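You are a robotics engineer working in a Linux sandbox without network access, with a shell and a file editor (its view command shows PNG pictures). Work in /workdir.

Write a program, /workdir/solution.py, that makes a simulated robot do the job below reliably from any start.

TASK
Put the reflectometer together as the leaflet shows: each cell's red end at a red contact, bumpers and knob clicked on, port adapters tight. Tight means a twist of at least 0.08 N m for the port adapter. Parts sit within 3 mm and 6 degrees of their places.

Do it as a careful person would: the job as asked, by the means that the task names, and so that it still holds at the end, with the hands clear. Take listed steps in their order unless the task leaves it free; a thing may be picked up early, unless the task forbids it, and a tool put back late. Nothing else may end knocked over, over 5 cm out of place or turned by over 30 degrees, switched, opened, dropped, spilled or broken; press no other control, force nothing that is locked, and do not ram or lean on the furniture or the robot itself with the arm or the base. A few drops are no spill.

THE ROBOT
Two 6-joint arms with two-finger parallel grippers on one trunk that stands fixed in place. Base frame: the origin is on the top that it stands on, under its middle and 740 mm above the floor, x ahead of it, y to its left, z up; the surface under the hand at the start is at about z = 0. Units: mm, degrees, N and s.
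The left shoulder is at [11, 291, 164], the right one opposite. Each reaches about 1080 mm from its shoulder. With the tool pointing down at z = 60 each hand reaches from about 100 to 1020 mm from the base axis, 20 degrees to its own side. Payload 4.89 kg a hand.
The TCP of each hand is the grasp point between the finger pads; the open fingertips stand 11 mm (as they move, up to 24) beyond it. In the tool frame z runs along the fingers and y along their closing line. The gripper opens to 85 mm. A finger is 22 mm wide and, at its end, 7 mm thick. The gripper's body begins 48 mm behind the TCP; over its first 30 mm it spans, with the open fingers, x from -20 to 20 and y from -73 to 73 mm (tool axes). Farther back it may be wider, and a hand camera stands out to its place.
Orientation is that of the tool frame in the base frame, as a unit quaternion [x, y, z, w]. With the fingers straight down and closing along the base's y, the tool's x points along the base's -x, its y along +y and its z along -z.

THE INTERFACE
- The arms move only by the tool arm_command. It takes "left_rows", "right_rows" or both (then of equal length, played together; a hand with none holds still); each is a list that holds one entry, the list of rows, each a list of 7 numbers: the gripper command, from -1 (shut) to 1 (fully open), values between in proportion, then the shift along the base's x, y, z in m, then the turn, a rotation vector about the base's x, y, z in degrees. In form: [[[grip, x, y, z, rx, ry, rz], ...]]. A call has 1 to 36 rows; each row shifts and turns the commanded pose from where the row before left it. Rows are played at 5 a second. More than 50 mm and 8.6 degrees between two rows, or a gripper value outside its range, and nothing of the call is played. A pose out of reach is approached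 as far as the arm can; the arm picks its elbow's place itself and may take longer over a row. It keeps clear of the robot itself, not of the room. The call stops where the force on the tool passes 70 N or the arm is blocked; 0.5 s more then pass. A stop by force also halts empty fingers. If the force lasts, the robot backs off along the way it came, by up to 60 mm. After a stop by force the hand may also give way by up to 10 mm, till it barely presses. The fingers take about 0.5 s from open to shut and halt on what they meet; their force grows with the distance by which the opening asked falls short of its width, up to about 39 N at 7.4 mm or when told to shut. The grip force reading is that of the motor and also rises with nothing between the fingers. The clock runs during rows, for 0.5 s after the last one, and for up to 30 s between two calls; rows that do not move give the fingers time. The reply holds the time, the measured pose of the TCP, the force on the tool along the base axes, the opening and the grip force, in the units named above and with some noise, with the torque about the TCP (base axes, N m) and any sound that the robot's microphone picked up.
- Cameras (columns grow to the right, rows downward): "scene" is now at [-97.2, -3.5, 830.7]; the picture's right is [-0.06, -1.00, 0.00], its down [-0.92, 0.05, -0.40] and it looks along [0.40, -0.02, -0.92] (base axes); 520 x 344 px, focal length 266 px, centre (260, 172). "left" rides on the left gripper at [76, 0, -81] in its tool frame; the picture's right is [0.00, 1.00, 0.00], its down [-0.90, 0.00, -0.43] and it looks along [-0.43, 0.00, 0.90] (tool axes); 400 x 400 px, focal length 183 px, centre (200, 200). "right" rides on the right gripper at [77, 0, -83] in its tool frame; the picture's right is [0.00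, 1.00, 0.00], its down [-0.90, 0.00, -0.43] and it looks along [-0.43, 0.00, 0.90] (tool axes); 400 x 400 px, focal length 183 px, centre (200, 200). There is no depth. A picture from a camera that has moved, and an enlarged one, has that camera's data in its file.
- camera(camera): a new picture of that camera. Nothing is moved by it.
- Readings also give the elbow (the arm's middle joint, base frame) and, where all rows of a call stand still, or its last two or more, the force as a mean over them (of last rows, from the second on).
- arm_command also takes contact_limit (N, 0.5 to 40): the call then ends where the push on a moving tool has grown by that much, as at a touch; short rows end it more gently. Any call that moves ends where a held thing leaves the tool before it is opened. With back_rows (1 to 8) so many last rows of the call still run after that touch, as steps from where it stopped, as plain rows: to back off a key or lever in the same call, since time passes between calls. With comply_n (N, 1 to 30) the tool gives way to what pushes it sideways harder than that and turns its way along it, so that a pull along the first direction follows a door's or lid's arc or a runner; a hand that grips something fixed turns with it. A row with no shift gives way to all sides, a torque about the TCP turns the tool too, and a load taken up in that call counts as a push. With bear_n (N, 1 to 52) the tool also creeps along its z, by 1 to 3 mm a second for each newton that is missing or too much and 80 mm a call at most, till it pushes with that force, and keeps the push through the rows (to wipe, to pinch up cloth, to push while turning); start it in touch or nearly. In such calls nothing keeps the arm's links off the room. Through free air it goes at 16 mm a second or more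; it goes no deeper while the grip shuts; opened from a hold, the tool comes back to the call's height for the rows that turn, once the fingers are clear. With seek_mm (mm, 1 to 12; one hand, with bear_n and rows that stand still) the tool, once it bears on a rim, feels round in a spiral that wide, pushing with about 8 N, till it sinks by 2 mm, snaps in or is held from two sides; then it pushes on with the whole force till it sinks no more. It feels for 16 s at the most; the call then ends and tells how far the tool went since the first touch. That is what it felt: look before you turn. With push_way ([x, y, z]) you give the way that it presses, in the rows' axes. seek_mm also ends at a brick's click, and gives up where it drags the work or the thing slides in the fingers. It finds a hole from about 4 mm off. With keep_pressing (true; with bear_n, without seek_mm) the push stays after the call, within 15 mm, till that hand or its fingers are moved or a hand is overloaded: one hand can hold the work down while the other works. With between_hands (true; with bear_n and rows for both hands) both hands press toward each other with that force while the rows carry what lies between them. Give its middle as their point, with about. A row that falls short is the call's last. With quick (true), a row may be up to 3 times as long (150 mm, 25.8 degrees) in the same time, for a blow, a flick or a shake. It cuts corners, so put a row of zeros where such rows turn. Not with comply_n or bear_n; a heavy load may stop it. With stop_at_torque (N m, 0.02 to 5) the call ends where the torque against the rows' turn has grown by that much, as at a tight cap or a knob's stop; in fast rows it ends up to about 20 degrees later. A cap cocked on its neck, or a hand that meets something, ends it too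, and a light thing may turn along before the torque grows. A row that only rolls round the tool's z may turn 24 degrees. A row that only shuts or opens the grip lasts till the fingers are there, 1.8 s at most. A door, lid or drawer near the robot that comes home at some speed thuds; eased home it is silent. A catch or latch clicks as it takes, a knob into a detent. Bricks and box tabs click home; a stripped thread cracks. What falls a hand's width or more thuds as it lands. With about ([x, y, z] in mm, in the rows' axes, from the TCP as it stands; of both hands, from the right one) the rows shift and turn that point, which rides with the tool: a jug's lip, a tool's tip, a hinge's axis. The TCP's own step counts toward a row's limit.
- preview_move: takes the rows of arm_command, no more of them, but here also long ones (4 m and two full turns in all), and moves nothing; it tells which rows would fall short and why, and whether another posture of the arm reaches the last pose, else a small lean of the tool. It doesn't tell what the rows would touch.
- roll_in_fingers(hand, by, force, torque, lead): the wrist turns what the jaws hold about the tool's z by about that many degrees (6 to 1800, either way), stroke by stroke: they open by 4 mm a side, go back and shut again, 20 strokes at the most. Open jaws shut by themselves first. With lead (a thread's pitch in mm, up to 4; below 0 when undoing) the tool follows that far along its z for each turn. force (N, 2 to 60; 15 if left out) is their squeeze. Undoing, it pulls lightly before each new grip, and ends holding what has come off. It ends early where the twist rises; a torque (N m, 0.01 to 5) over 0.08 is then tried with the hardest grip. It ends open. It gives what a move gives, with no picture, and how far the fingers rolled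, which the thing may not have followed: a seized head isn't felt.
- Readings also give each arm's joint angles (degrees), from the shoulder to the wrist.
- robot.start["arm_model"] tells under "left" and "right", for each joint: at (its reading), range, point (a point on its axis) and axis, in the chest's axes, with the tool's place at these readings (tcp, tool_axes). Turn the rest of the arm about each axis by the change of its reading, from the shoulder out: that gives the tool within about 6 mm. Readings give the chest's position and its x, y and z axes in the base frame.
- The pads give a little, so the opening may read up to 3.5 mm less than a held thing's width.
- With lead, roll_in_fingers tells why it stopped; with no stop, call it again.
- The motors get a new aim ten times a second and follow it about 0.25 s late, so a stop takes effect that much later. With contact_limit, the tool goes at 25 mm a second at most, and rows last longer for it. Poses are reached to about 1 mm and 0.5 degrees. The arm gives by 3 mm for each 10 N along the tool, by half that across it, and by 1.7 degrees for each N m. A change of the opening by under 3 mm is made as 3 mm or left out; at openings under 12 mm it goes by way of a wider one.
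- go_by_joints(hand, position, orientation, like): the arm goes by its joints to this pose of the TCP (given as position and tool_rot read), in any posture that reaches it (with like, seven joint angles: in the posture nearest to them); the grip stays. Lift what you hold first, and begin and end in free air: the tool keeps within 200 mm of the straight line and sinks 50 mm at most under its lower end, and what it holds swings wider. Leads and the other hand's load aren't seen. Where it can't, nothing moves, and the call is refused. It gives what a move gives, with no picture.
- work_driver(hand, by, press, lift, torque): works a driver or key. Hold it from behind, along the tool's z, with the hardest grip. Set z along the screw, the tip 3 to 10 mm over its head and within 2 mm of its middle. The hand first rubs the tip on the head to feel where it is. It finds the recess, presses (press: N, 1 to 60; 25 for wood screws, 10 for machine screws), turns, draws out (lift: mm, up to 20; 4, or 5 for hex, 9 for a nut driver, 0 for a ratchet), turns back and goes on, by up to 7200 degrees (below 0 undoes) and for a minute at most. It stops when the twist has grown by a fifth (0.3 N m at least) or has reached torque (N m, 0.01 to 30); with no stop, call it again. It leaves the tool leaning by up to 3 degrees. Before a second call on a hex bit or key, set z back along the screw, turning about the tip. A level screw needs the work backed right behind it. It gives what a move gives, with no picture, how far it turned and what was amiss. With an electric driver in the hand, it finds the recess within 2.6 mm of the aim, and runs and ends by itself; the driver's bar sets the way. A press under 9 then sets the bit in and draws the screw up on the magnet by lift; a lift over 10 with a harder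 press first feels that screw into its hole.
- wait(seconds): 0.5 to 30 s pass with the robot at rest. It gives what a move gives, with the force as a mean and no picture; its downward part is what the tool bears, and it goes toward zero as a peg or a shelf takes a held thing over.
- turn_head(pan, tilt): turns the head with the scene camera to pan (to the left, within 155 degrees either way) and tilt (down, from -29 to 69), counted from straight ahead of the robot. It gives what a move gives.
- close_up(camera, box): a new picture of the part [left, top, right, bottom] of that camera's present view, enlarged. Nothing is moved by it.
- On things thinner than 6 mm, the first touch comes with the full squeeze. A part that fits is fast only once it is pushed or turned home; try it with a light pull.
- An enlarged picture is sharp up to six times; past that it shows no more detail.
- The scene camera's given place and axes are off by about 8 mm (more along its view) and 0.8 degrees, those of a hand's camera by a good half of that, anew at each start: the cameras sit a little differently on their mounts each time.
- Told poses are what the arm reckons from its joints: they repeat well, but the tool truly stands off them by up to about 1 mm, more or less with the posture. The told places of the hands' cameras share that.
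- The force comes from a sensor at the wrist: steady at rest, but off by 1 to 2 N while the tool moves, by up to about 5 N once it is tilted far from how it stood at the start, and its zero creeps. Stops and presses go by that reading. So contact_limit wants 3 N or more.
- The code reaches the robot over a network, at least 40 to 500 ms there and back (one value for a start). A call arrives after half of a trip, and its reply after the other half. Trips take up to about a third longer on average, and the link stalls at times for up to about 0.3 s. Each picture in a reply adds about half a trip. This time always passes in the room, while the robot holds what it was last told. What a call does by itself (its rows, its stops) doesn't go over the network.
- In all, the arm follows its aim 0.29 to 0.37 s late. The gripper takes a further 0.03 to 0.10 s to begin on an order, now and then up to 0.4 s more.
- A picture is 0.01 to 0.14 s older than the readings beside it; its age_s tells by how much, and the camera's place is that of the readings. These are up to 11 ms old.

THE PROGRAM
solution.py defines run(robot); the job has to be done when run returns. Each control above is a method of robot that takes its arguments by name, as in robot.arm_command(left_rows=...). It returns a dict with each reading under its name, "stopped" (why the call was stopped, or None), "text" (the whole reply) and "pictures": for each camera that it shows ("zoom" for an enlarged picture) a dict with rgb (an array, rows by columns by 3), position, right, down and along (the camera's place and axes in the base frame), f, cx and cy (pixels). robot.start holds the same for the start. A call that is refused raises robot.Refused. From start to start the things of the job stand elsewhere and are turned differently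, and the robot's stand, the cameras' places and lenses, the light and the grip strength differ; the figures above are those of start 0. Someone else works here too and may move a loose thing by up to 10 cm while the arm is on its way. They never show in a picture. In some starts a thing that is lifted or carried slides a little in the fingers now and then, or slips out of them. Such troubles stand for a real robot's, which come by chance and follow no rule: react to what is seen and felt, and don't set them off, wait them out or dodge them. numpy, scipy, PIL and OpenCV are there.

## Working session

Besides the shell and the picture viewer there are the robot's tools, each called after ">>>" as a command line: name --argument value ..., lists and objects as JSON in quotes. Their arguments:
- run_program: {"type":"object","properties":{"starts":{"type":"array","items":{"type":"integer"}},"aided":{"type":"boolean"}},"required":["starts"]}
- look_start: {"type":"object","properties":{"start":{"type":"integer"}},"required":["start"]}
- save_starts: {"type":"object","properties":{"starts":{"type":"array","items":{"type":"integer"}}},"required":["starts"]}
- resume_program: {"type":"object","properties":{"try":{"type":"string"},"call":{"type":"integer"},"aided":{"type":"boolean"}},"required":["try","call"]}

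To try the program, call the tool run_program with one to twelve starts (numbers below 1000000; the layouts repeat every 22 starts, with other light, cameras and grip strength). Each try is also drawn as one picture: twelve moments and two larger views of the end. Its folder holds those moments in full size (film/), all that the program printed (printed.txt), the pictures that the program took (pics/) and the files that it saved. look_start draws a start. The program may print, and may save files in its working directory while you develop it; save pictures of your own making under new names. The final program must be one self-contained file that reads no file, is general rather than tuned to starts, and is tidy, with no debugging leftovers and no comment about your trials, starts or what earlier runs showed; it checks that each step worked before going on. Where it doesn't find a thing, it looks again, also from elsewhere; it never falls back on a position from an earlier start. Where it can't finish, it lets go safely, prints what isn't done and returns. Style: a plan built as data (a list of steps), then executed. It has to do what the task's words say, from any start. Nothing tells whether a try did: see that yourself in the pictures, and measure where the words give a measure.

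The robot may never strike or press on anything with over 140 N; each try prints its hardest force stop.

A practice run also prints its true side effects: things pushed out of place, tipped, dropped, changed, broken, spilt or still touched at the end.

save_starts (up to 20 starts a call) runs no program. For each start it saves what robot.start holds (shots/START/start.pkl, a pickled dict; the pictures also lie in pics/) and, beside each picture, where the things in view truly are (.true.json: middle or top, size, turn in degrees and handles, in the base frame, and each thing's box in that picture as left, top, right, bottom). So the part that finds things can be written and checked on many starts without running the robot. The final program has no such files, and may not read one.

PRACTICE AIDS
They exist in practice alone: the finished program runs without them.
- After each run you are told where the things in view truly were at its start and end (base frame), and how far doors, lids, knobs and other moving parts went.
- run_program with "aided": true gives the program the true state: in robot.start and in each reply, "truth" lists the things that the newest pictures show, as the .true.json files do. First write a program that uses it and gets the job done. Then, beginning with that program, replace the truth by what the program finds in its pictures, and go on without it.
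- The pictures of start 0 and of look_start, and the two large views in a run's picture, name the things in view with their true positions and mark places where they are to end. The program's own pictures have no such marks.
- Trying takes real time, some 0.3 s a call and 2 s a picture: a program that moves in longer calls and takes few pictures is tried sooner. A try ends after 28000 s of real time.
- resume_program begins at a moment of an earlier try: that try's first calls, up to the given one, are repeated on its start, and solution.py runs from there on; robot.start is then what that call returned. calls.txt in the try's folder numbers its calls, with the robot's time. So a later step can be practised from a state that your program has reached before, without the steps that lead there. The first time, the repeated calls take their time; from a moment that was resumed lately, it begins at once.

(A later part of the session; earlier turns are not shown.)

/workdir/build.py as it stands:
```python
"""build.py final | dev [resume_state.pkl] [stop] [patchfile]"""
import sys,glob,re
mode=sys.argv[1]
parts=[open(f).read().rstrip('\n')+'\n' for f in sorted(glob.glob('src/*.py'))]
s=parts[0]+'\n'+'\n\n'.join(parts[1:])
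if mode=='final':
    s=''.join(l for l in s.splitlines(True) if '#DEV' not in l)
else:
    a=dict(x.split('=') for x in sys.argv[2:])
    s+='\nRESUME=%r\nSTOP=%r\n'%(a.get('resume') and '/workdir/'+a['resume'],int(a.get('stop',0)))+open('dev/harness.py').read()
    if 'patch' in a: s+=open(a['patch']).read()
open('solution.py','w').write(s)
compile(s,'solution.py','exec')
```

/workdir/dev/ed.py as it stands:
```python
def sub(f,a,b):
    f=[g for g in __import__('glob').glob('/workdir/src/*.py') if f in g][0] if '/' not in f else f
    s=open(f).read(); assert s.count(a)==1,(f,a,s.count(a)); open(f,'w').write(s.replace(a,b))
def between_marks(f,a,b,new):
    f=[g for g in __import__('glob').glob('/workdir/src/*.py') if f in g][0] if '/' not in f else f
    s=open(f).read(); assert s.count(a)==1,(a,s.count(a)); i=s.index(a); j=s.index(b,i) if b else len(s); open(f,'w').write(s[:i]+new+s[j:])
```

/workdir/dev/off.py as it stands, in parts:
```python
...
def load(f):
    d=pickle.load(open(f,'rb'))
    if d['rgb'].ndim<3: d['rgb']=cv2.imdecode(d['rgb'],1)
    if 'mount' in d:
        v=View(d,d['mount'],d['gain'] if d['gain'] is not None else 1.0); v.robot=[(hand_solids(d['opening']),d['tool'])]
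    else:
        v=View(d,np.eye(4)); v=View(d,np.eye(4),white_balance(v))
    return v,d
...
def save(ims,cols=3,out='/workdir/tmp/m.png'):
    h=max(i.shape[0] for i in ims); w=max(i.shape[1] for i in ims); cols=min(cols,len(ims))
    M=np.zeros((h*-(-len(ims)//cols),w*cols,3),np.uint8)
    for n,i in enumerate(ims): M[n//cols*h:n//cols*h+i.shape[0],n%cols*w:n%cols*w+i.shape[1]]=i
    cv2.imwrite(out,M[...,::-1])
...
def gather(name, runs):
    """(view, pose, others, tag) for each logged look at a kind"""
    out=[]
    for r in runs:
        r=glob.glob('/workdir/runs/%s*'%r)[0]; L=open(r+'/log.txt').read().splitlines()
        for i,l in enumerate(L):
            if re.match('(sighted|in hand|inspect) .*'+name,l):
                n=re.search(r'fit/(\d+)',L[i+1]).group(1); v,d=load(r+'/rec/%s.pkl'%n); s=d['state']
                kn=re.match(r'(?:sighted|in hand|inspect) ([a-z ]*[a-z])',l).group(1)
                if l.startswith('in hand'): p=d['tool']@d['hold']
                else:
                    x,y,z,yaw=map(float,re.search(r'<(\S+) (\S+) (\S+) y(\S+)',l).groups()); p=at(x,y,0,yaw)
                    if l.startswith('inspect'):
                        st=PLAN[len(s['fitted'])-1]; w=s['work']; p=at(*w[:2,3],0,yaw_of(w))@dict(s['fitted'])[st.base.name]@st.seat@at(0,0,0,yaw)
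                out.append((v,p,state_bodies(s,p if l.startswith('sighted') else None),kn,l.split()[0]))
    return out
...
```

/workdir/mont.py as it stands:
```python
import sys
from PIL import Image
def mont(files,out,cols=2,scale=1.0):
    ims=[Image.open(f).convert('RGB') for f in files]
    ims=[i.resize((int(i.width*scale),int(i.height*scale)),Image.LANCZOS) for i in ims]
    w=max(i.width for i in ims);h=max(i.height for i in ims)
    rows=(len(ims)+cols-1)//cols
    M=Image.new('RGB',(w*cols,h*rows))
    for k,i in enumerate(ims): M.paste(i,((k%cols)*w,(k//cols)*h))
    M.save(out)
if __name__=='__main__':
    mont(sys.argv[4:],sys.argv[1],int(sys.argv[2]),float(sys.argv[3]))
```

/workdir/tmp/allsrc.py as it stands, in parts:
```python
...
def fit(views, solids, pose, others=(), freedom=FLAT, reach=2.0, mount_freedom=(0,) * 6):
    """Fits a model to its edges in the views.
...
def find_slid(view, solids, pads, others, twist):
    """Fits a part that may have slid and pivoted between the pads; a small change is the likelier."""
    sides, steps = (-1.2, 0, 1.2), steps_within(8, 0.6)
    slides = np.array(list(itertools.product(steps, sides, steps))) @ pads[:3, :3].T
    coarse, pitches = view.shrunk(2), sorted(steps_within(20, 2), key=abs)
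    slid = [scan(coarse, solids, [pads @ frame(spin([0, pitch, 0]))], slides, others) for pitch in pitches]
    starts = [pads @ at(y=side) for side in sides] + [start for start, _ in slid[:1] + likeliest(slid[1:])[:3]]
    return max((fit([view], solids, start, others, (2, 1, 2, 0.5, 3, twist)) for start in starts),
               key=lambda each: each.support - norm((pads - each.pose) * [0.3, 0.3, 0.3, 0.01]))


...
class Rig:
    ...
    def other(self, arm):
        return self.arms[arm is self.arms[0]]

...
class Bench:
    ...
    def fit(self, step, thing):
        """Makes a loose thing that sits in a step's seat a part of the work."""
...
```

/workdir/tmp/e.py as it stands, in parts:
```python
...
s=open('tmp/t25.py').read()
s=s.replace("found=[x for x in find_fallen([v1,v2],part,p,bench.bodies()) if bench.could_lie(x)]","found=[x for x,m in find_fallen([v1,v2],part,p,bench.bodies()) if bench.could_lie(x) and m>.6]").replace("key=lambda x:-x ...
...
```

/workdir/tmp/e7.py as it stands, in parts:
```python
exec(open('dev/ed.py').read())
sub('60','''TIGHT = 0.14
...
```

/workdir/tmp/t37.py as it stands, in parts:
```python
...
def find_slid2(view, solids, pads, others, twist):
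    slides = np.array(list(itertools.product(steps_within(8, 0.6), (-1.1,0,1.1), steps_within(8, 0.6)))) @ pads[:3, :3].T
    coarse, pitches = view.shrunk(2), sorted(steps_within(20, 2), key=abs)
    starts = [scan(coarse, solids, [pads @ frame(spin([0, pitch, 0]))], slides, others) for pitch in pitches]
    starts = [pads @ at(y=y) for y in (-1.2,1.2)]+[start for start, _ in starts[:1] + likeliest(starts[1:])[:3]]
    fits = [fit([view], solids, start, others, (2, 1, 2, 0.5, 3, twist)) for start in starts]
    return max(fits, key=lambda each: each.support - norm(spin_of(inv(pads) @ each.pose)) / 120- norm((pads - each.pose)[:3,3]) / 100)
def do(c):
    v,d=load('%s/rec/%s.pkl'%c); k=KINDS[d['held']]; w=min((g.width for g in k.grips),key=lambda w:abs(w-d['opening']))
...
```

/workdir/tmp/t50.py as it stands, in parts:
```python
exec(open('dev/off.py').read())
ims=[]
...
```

View /workdir/tmp/m.png

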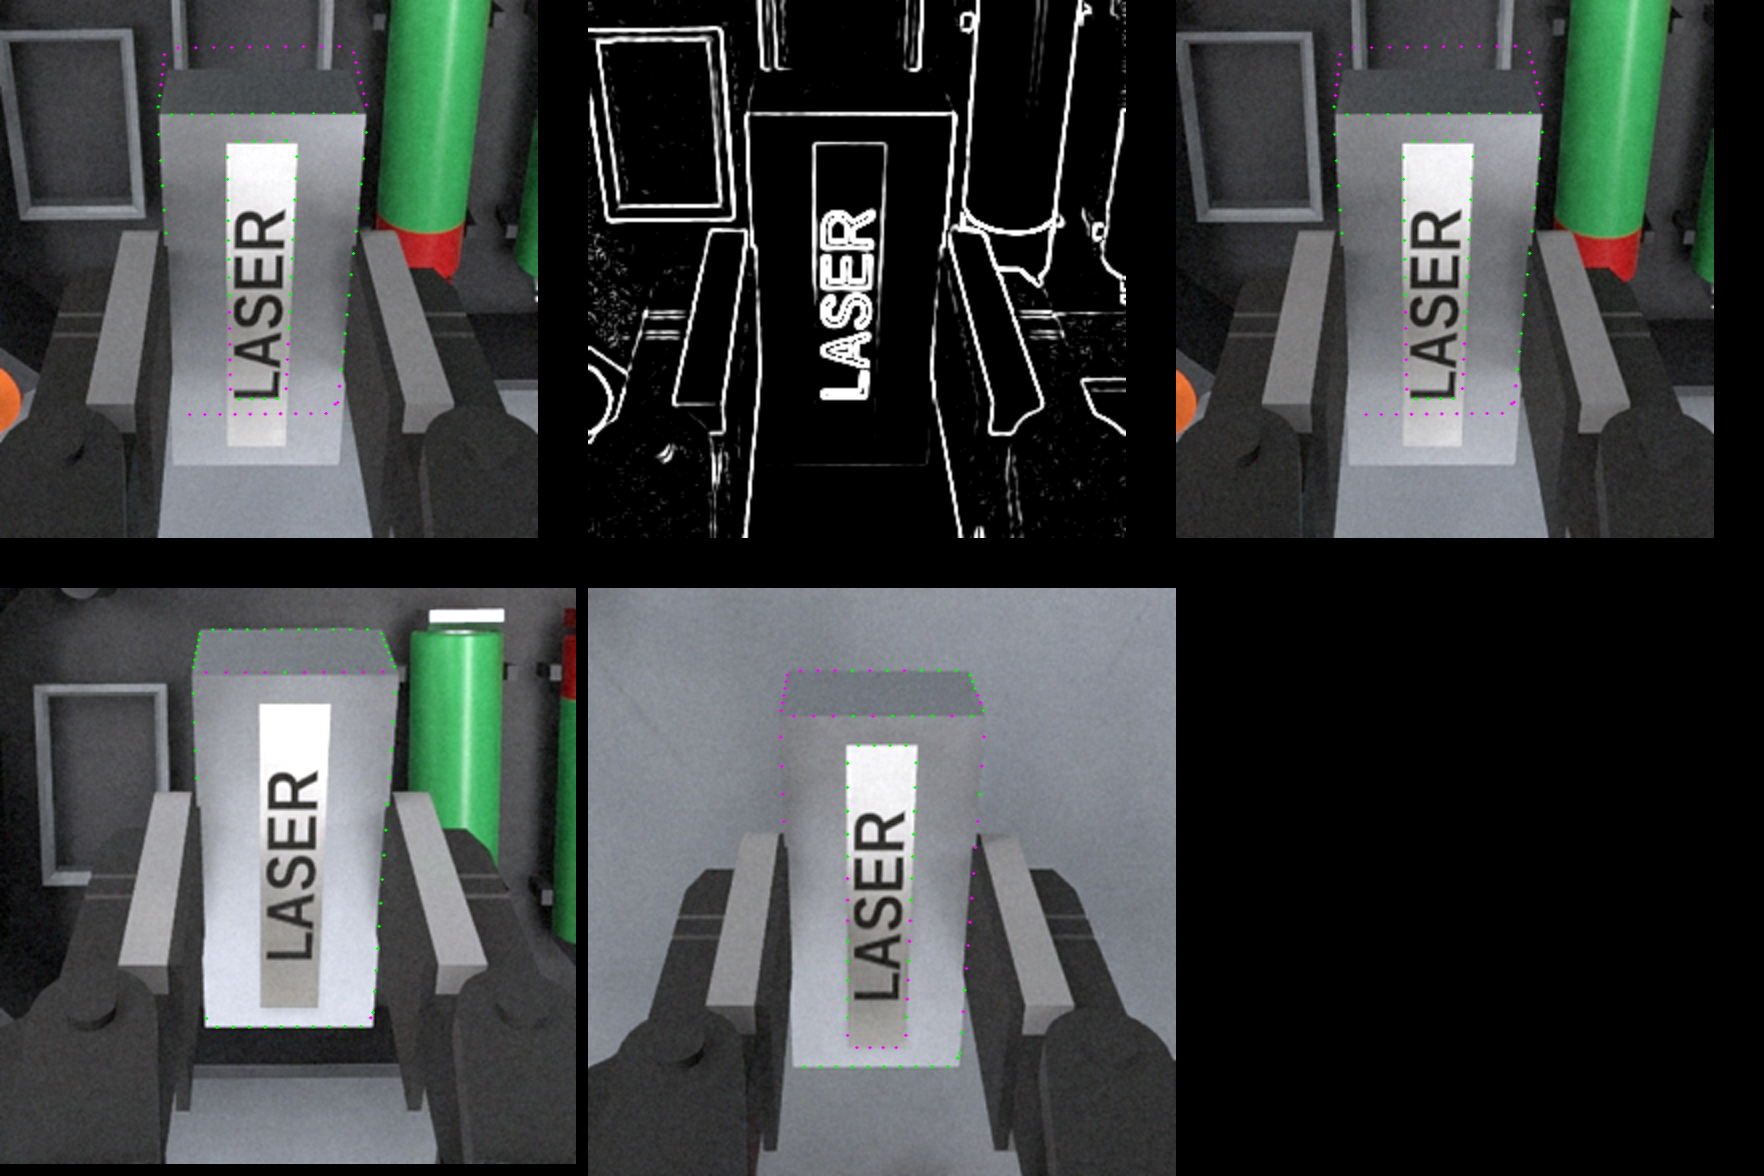

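```bash
cd /workdir; cat > tmp/e1.py <<'EOF'
exec(open('dev/ed.py').read())
sub('40','''    return max((fit([view], solids, start, others, (2, 1, 2, 0.5, 3, twist)) for start in starts),
''','''    fits = [fit([view], solids, start, others, (2, 1, 2, 0.5, 3, twist)) for start in starts]
    return max((each for each in fits if each.edges >= 0.5 * max(other.edges for other in fits)),
''')
EOF
python3 tmp/e1.py; ls runs | head -12; ls runs/001*/ runs/001*/pics | head -40; ls tmp/*.png | head -30; df -h . | tail -1; du -sh runs
```

```text
002_start1
003_start0
004_start0
005_start0
006_start0
007_start1
007_start24
007_start26
007_start29
007_start31
007_start5
007_start6
tmp/a.png
tmp/b.png
tmp/m.png
/dev/vda        252G  8.0G   74G  10% /
6.6G	runsls: cannot access 'runs/001*/': No such file or directory
ls: cannot access 'runs/001*/pics': No such file or directory
```

```bash
cd /workdir; ls runs/002_start1 runs/002_start1/pics runs/003_start0 runs/003_start0/pics pics | head -90; cat shots/0/pics/000_scene.true.json 2>/dev/null | head -c 3000; ls shots
```

```text
pics:

runs/002_start1:
pics

runs/002_start1/pics:
000_left.json
000_left.png
000_right.json
000_right.png
000_scene.json
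000_scene.png

runs/003_start0:
calls.txt
film
film.png
pics
printed.txt
solution.py

runs/003_start0/pics:
000_left.json
000_left.png
000_right.json
000_right.png
000_scene.json
000_scene.png
002_scene.json
002_scene.png
003_zoom.json
003_zoom.png
004_zoom.json
004_zoom.png
005_zoom.json
005_zoom.png
006_zoom.json
006_zoom.png
007_zoom.json
007_zoom.png
008_zoom.json
008_zoom.png
009_zoom.json
009_zoom.png
010_zoom.json
010_zoom.png
011_zoom.json
011_zoom.png
012_zoom.json
012_zoom.png
014_zoom.json
014_zoom.png
{"time_s": 0.0, "things": [{"name": "back shell", "centre": [202.0, 43.0, 22.0], "size": [220.0, 136.0, 44.0], "yaw": 164.0, "tilt": 0, "foot_top_z": [0.0, 44.0], "box": [212, 158, 267, 223]}, {"name": "banded cell", "centre": [300.0, -147.0, 15.0], "size": [18.0, 65.0, 18.0], "yaw": -83.0, "tilt": 3, "foot_top_z": [6.0, 25.0], "box": [289, 152, 299, 171]}, {"name": "banded cell", "centre": [305.0, -185.0, 15.0], "size": [18.0, 65.0, 18.0], "yaw": -83.0, "tilt": 3, "foot_top_z": [6.0, 25.0], "box": [300, 151, 309, 169]}, {"name": "banded cell", "centre": [150.0, -239.0, 9.0], "size": [18.0, 65.0, 18.0], "yaw": 170.0, "tilt": 0, "foot_top_z": [0.0, 18.0], "box": [317, 198, 335, 205]}, {"name": "laser module", "centre": [169.0, -320.0, 9.0], "size": [26.0, 60.0, 17.0], "yaw": 176.0, "tilt": 0, "foot_top_z": [0.0, 17.0], "box": [340, 190, 355, 194]}, {"name": "detector module", "centre": [293.0, -299.0, 9.0], "size": [22.0, 38.0, 17.0], "yaw": -69.0, "tilt": 0, "foot_top_z": [0.0, 17.0], "box": [331, 155, 343, 168]}, {"name": "keypad board", "centre": [436.0, 309.0, 29.0], "size": [160.0, 100.0, 26.0], "yaw": -73.0, "tilt": 0, "foot_top_z": [16.0, 42.0], "box": [141, 118, 190, 154]}, {"name": "display module", "centre": [435.0, -333.0, 6.0], "size": [88.0, 56.0, 11.0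], "yaw": 48.0, "tilt": 0, "foot_top_z": [0.0, 11.0], "box": [325, 116, 353, 139]}, {"name": "green key cap", "centre": [403.0, -414.0, 10.0], "size": [18.0, 18.0, 19.0], "yaw": -30.0, "tilt": 0, "foot_top_z": [0.0, 19.0]}, {"name": "red key cap", "centre": [386.0, -190.0, 10.0], "size": [18.0, 18.0, 19.0], "yaw": 68.0, "tilt": 0, "foot_top_z": [0.0, 19.0]}, {"name": "front shell", "centre": [158.0, 265.0, 14.0], "size": [218.0, 134.0, 28.0], "yaw": 175.0, "tilt": 0, "foot_top_z": [0.0, 28.0], "box": [153, 178, 197, 244]}, {"name": "jog knob", "centre": [232.0, -379.0, 7.0], "size": [24.0, 24.0, 14.0], "yaw": 58.0, "tilt": 0, "foot_top_z": [0.0, 15.0], "box": [359, 173, 368, 180]}, {"name": "port adapter", "centre": [393.0, -104.0, 10.0], "size": [20.0, 20.0, 19.0], "yaw": -17.0, "tilt": 0, "foot_top_z": [0.0, 19.0]}, {"name": "port adapter", "centre": [451.0, -189.0, 10.0], "size": [20.0, 20.0, 19.0], "yaw": 155.0, "tilt": 0, "foot_top_z": [0.0, 19.0]}, {"name": "corner bumper", "centre": [467.0, 130.0, 8.0], "size": [24.0, 24.0, 16.0], "yaw": 145.0, "tilt": 0, "foot_top_z": [0.0, 16.0], "box": [211, 123, 218, 131]}, {"name": "corner bumper", "centre": [414.0, -17.0, 8.0], "size": [24.0, 24.0, 16.0], "yaw": -177.0, "tilt": 0, "foot_top_z": [0.0, 16.0], "box": [252, 133, 258, 141]}]}0
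1
2
4
5
6
7
8
9
```

View /workdir/runs/034_start100/film.png

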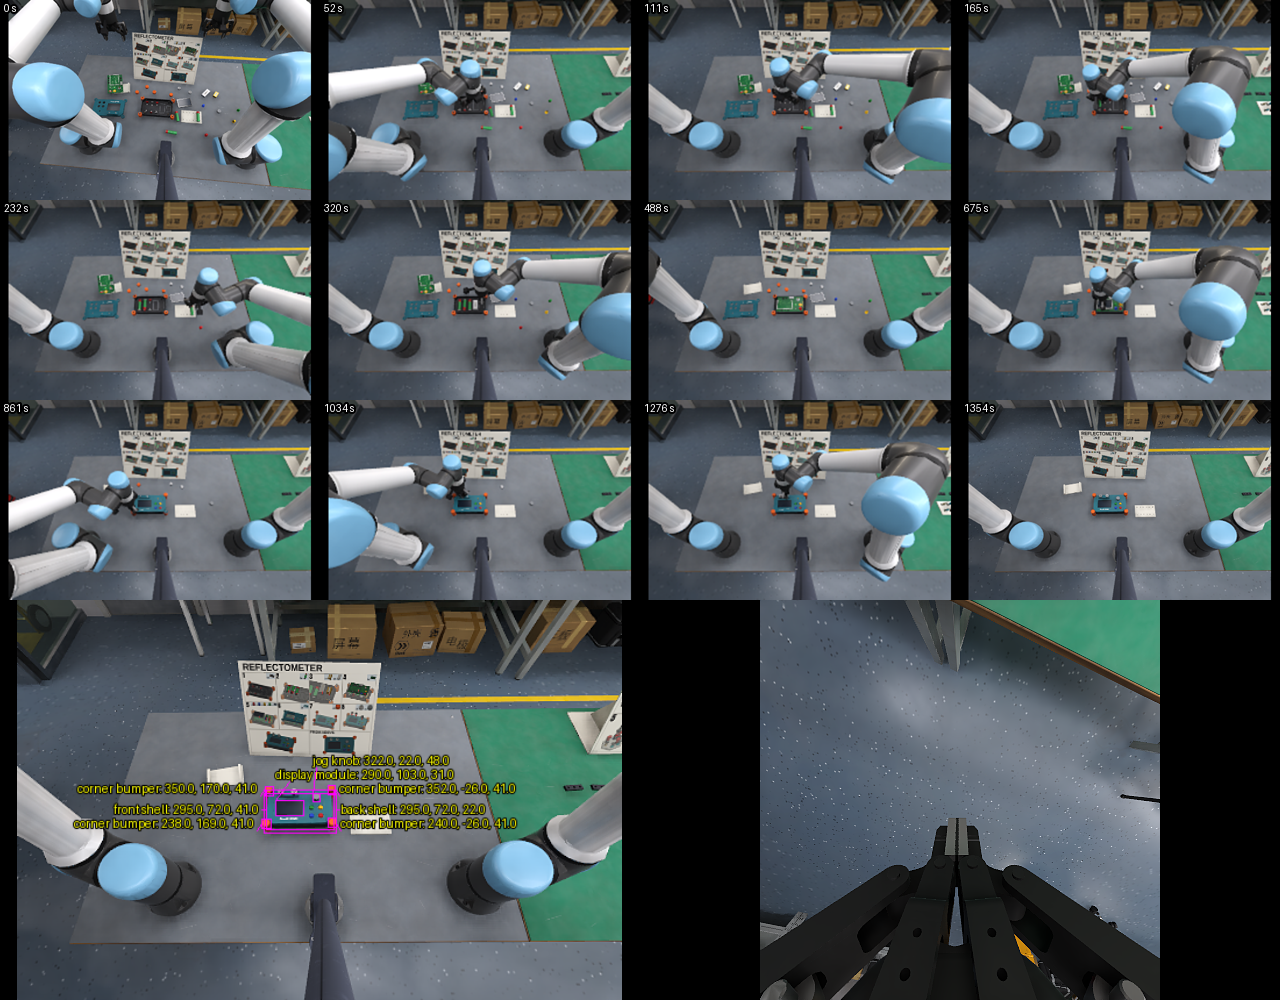

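```bash
cd /workdir; ls runs/003_start0/pics/*.png runs/004_start0/pics/*.png | wc -l; python3 mont.py tmp/m.png 8 0.45 $(ls runs/003_start0/pics/*zoom.png runs/004_start0/pics/*zoom.png | head -48); ls runs/003_start0/pics/*zoom.png runs/004_start0/pics/*zoom.png | head -48 | sed 's/runs.//; s/_start0.pics//; s/_zoom.png//' | xargs -n8
```

```text
32
003/003 003/004 003/005 003/006 003/007 003/008 003/009 003/010
003/011 003/012 003/014 004/008 004/011 004/013 004/016 004/018
004/021 004/023 004/026 004/042 004/045 004/047 004/050 004/052
004/054
```

View /workdir/tmp/m.png

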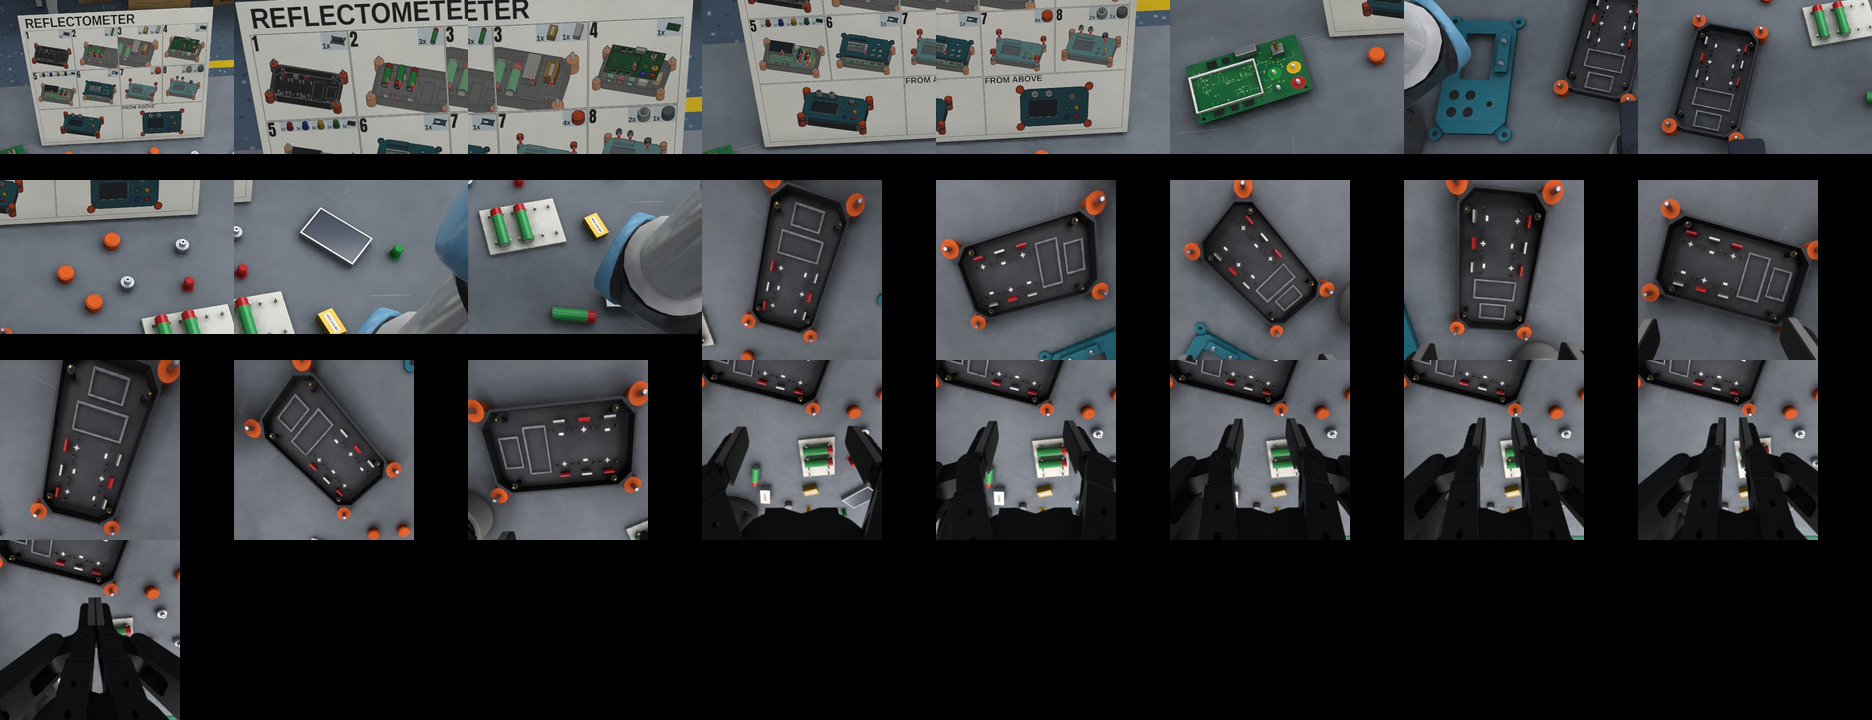

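```bash
cd /workdir; cat > tmp/inside.py <<'EOF'
exec(open('dev/off.py').read())
run,step=sys.argv[1],int(sys.argv[2]); ims=[]
for r in sorted(glob.glob('runs/%s_*'%run)):
    t=open(r+'/log.txt').read().split('=== step %d '%step)[0]
    n=re.findall(r'\nwork .*\n +shown fit/(\d+)',t)[-1]
    v,d=load(r+'/rec/%s.pkl'%n); im=(255*(np.clip(v.rgb,0,255)/255)**.8).astype(np.uint8)
    cv2.putText(im,r.split('start')[1],(5,20),0,.7,(255,255,0),2); ims.append(im)
save(ims,4)
EOF
python3 tmp/inside.py 034 6; cp tmp/m.png tmp/a.png;  python3 tmp/inside.py 034 12; cp tmp/m.png tmp/b.png
```

```text
(no output)
```

View /workdir/tmp/a.png

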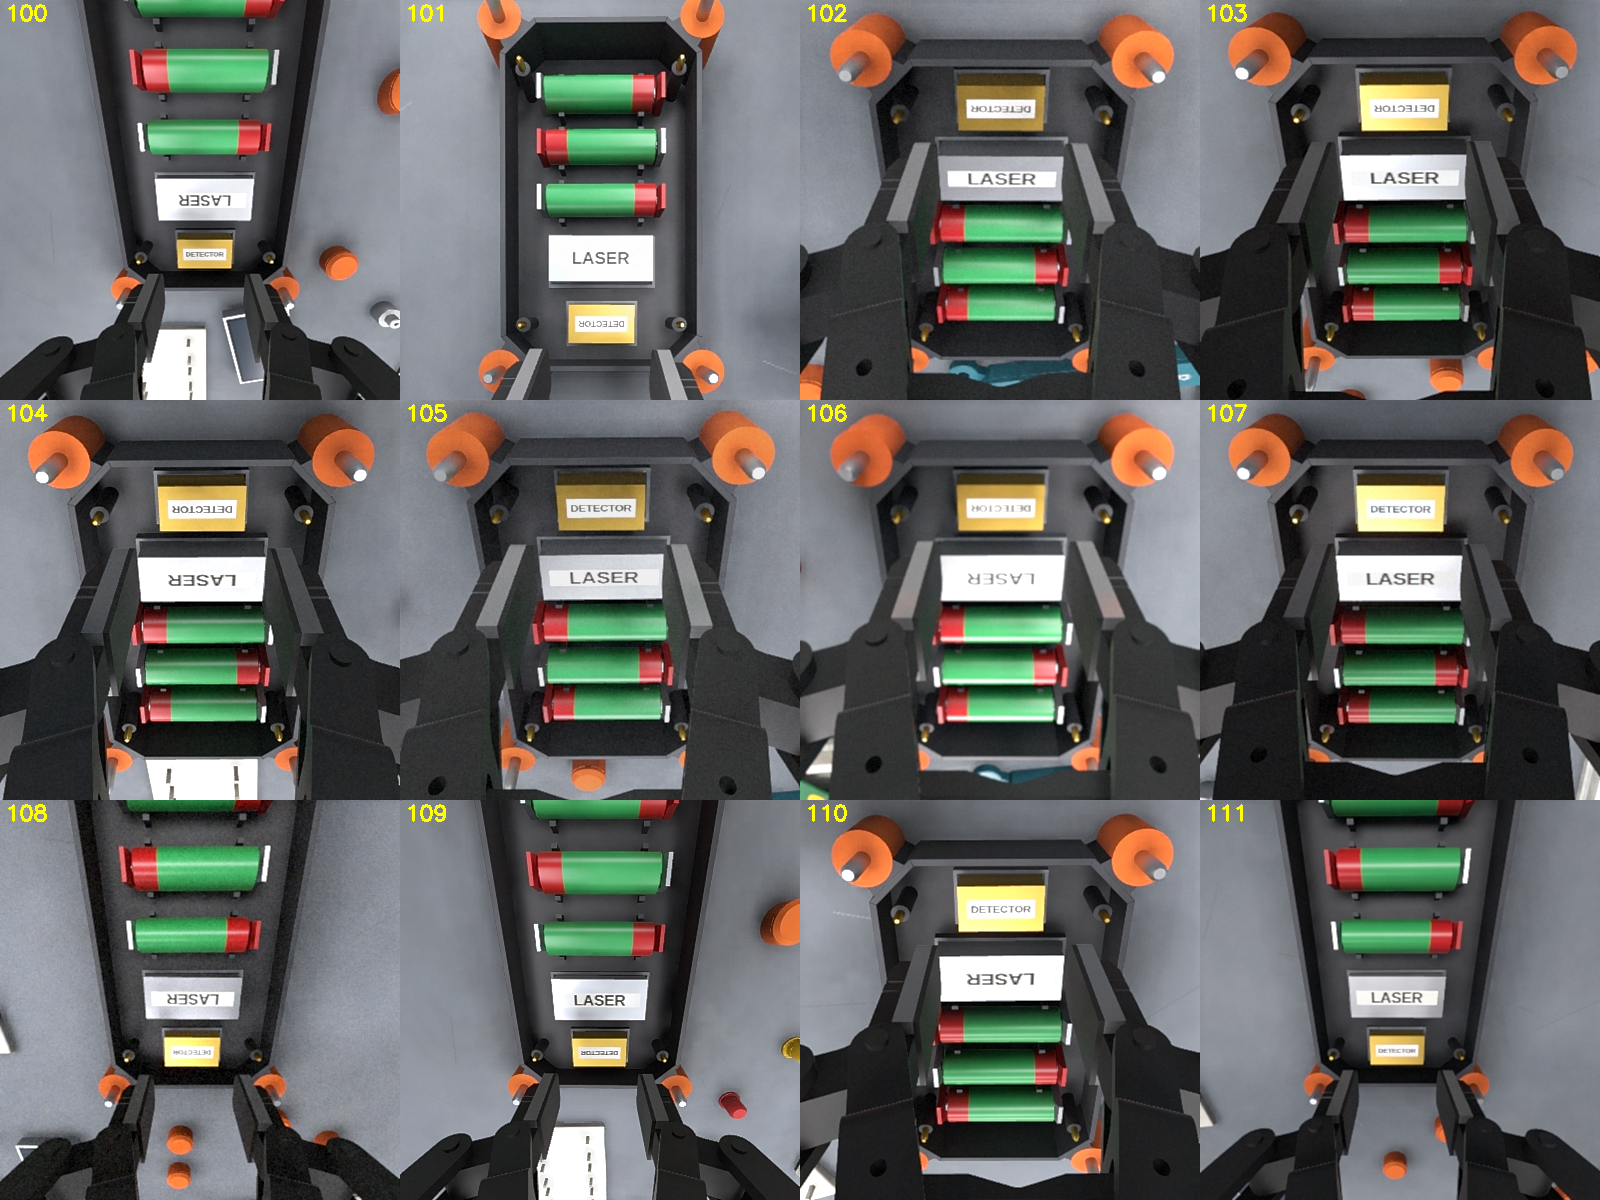

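View /workdir/tmp/b.png

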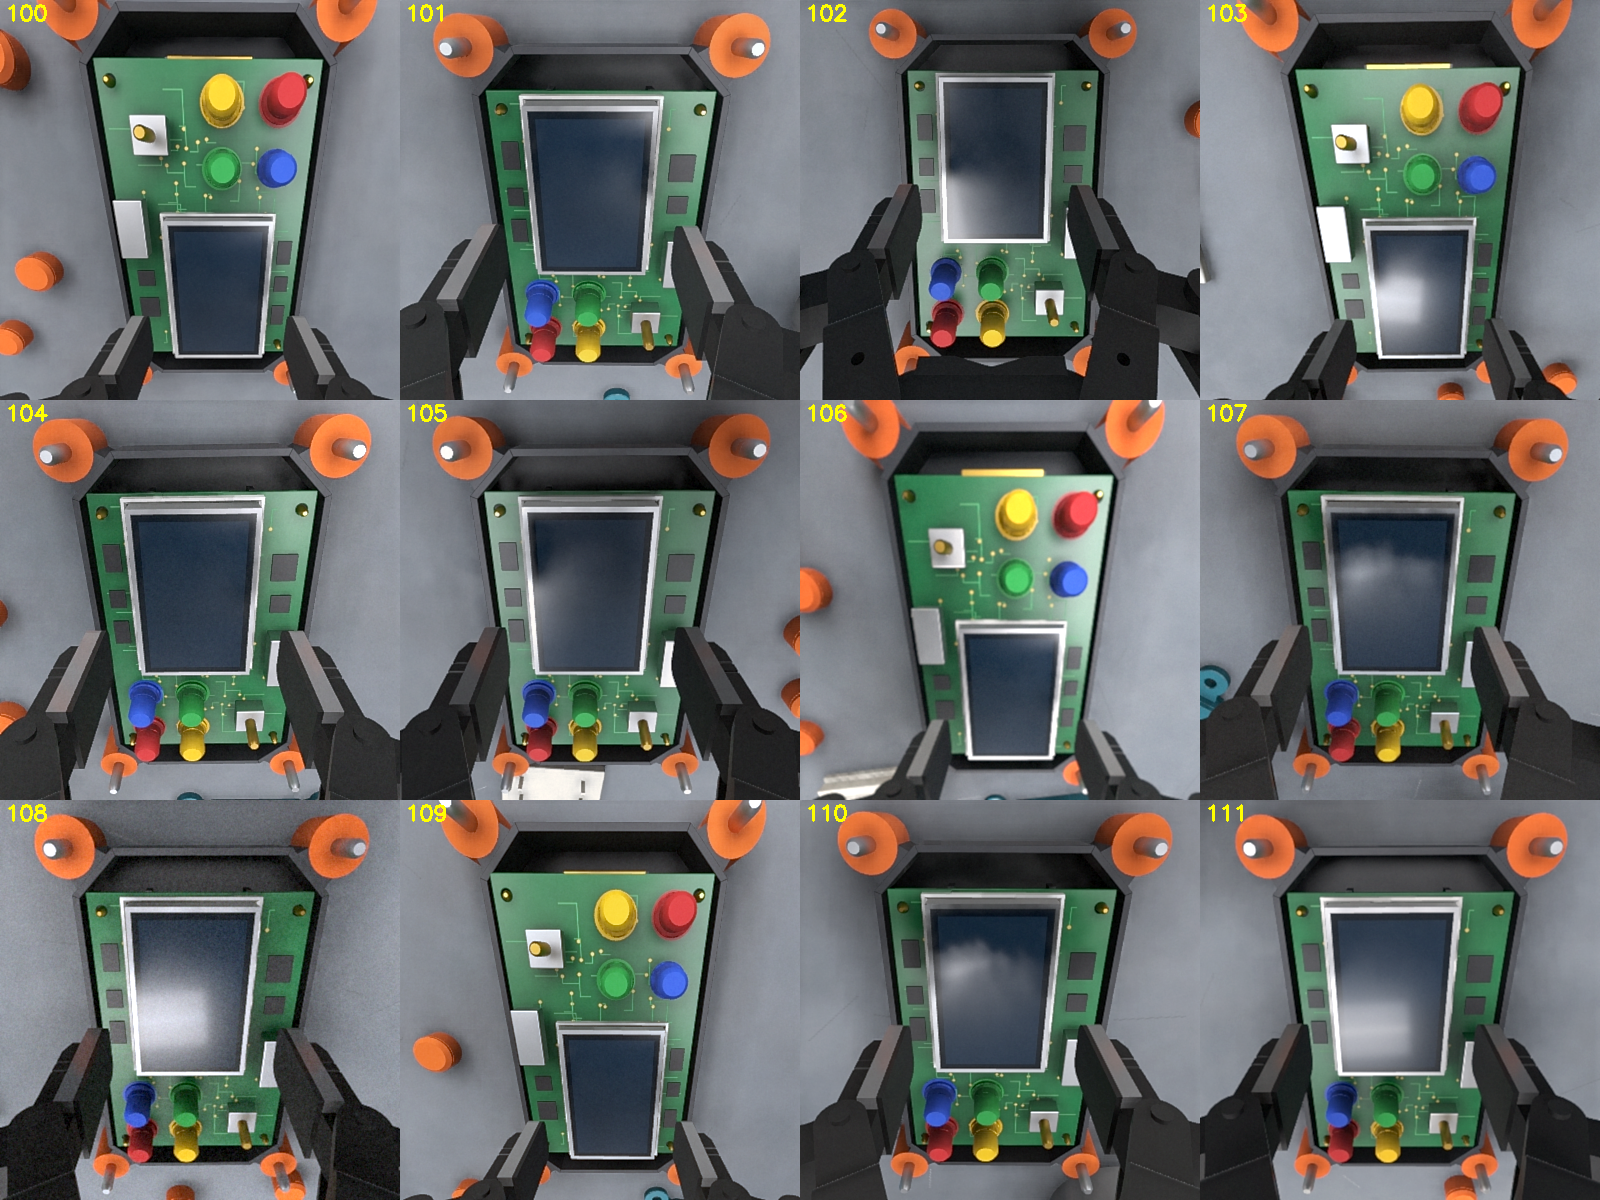

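```bash
cd /workdir; cp -r src tmp/src_034; python3 build.py dev
```

```text
(no output)
```

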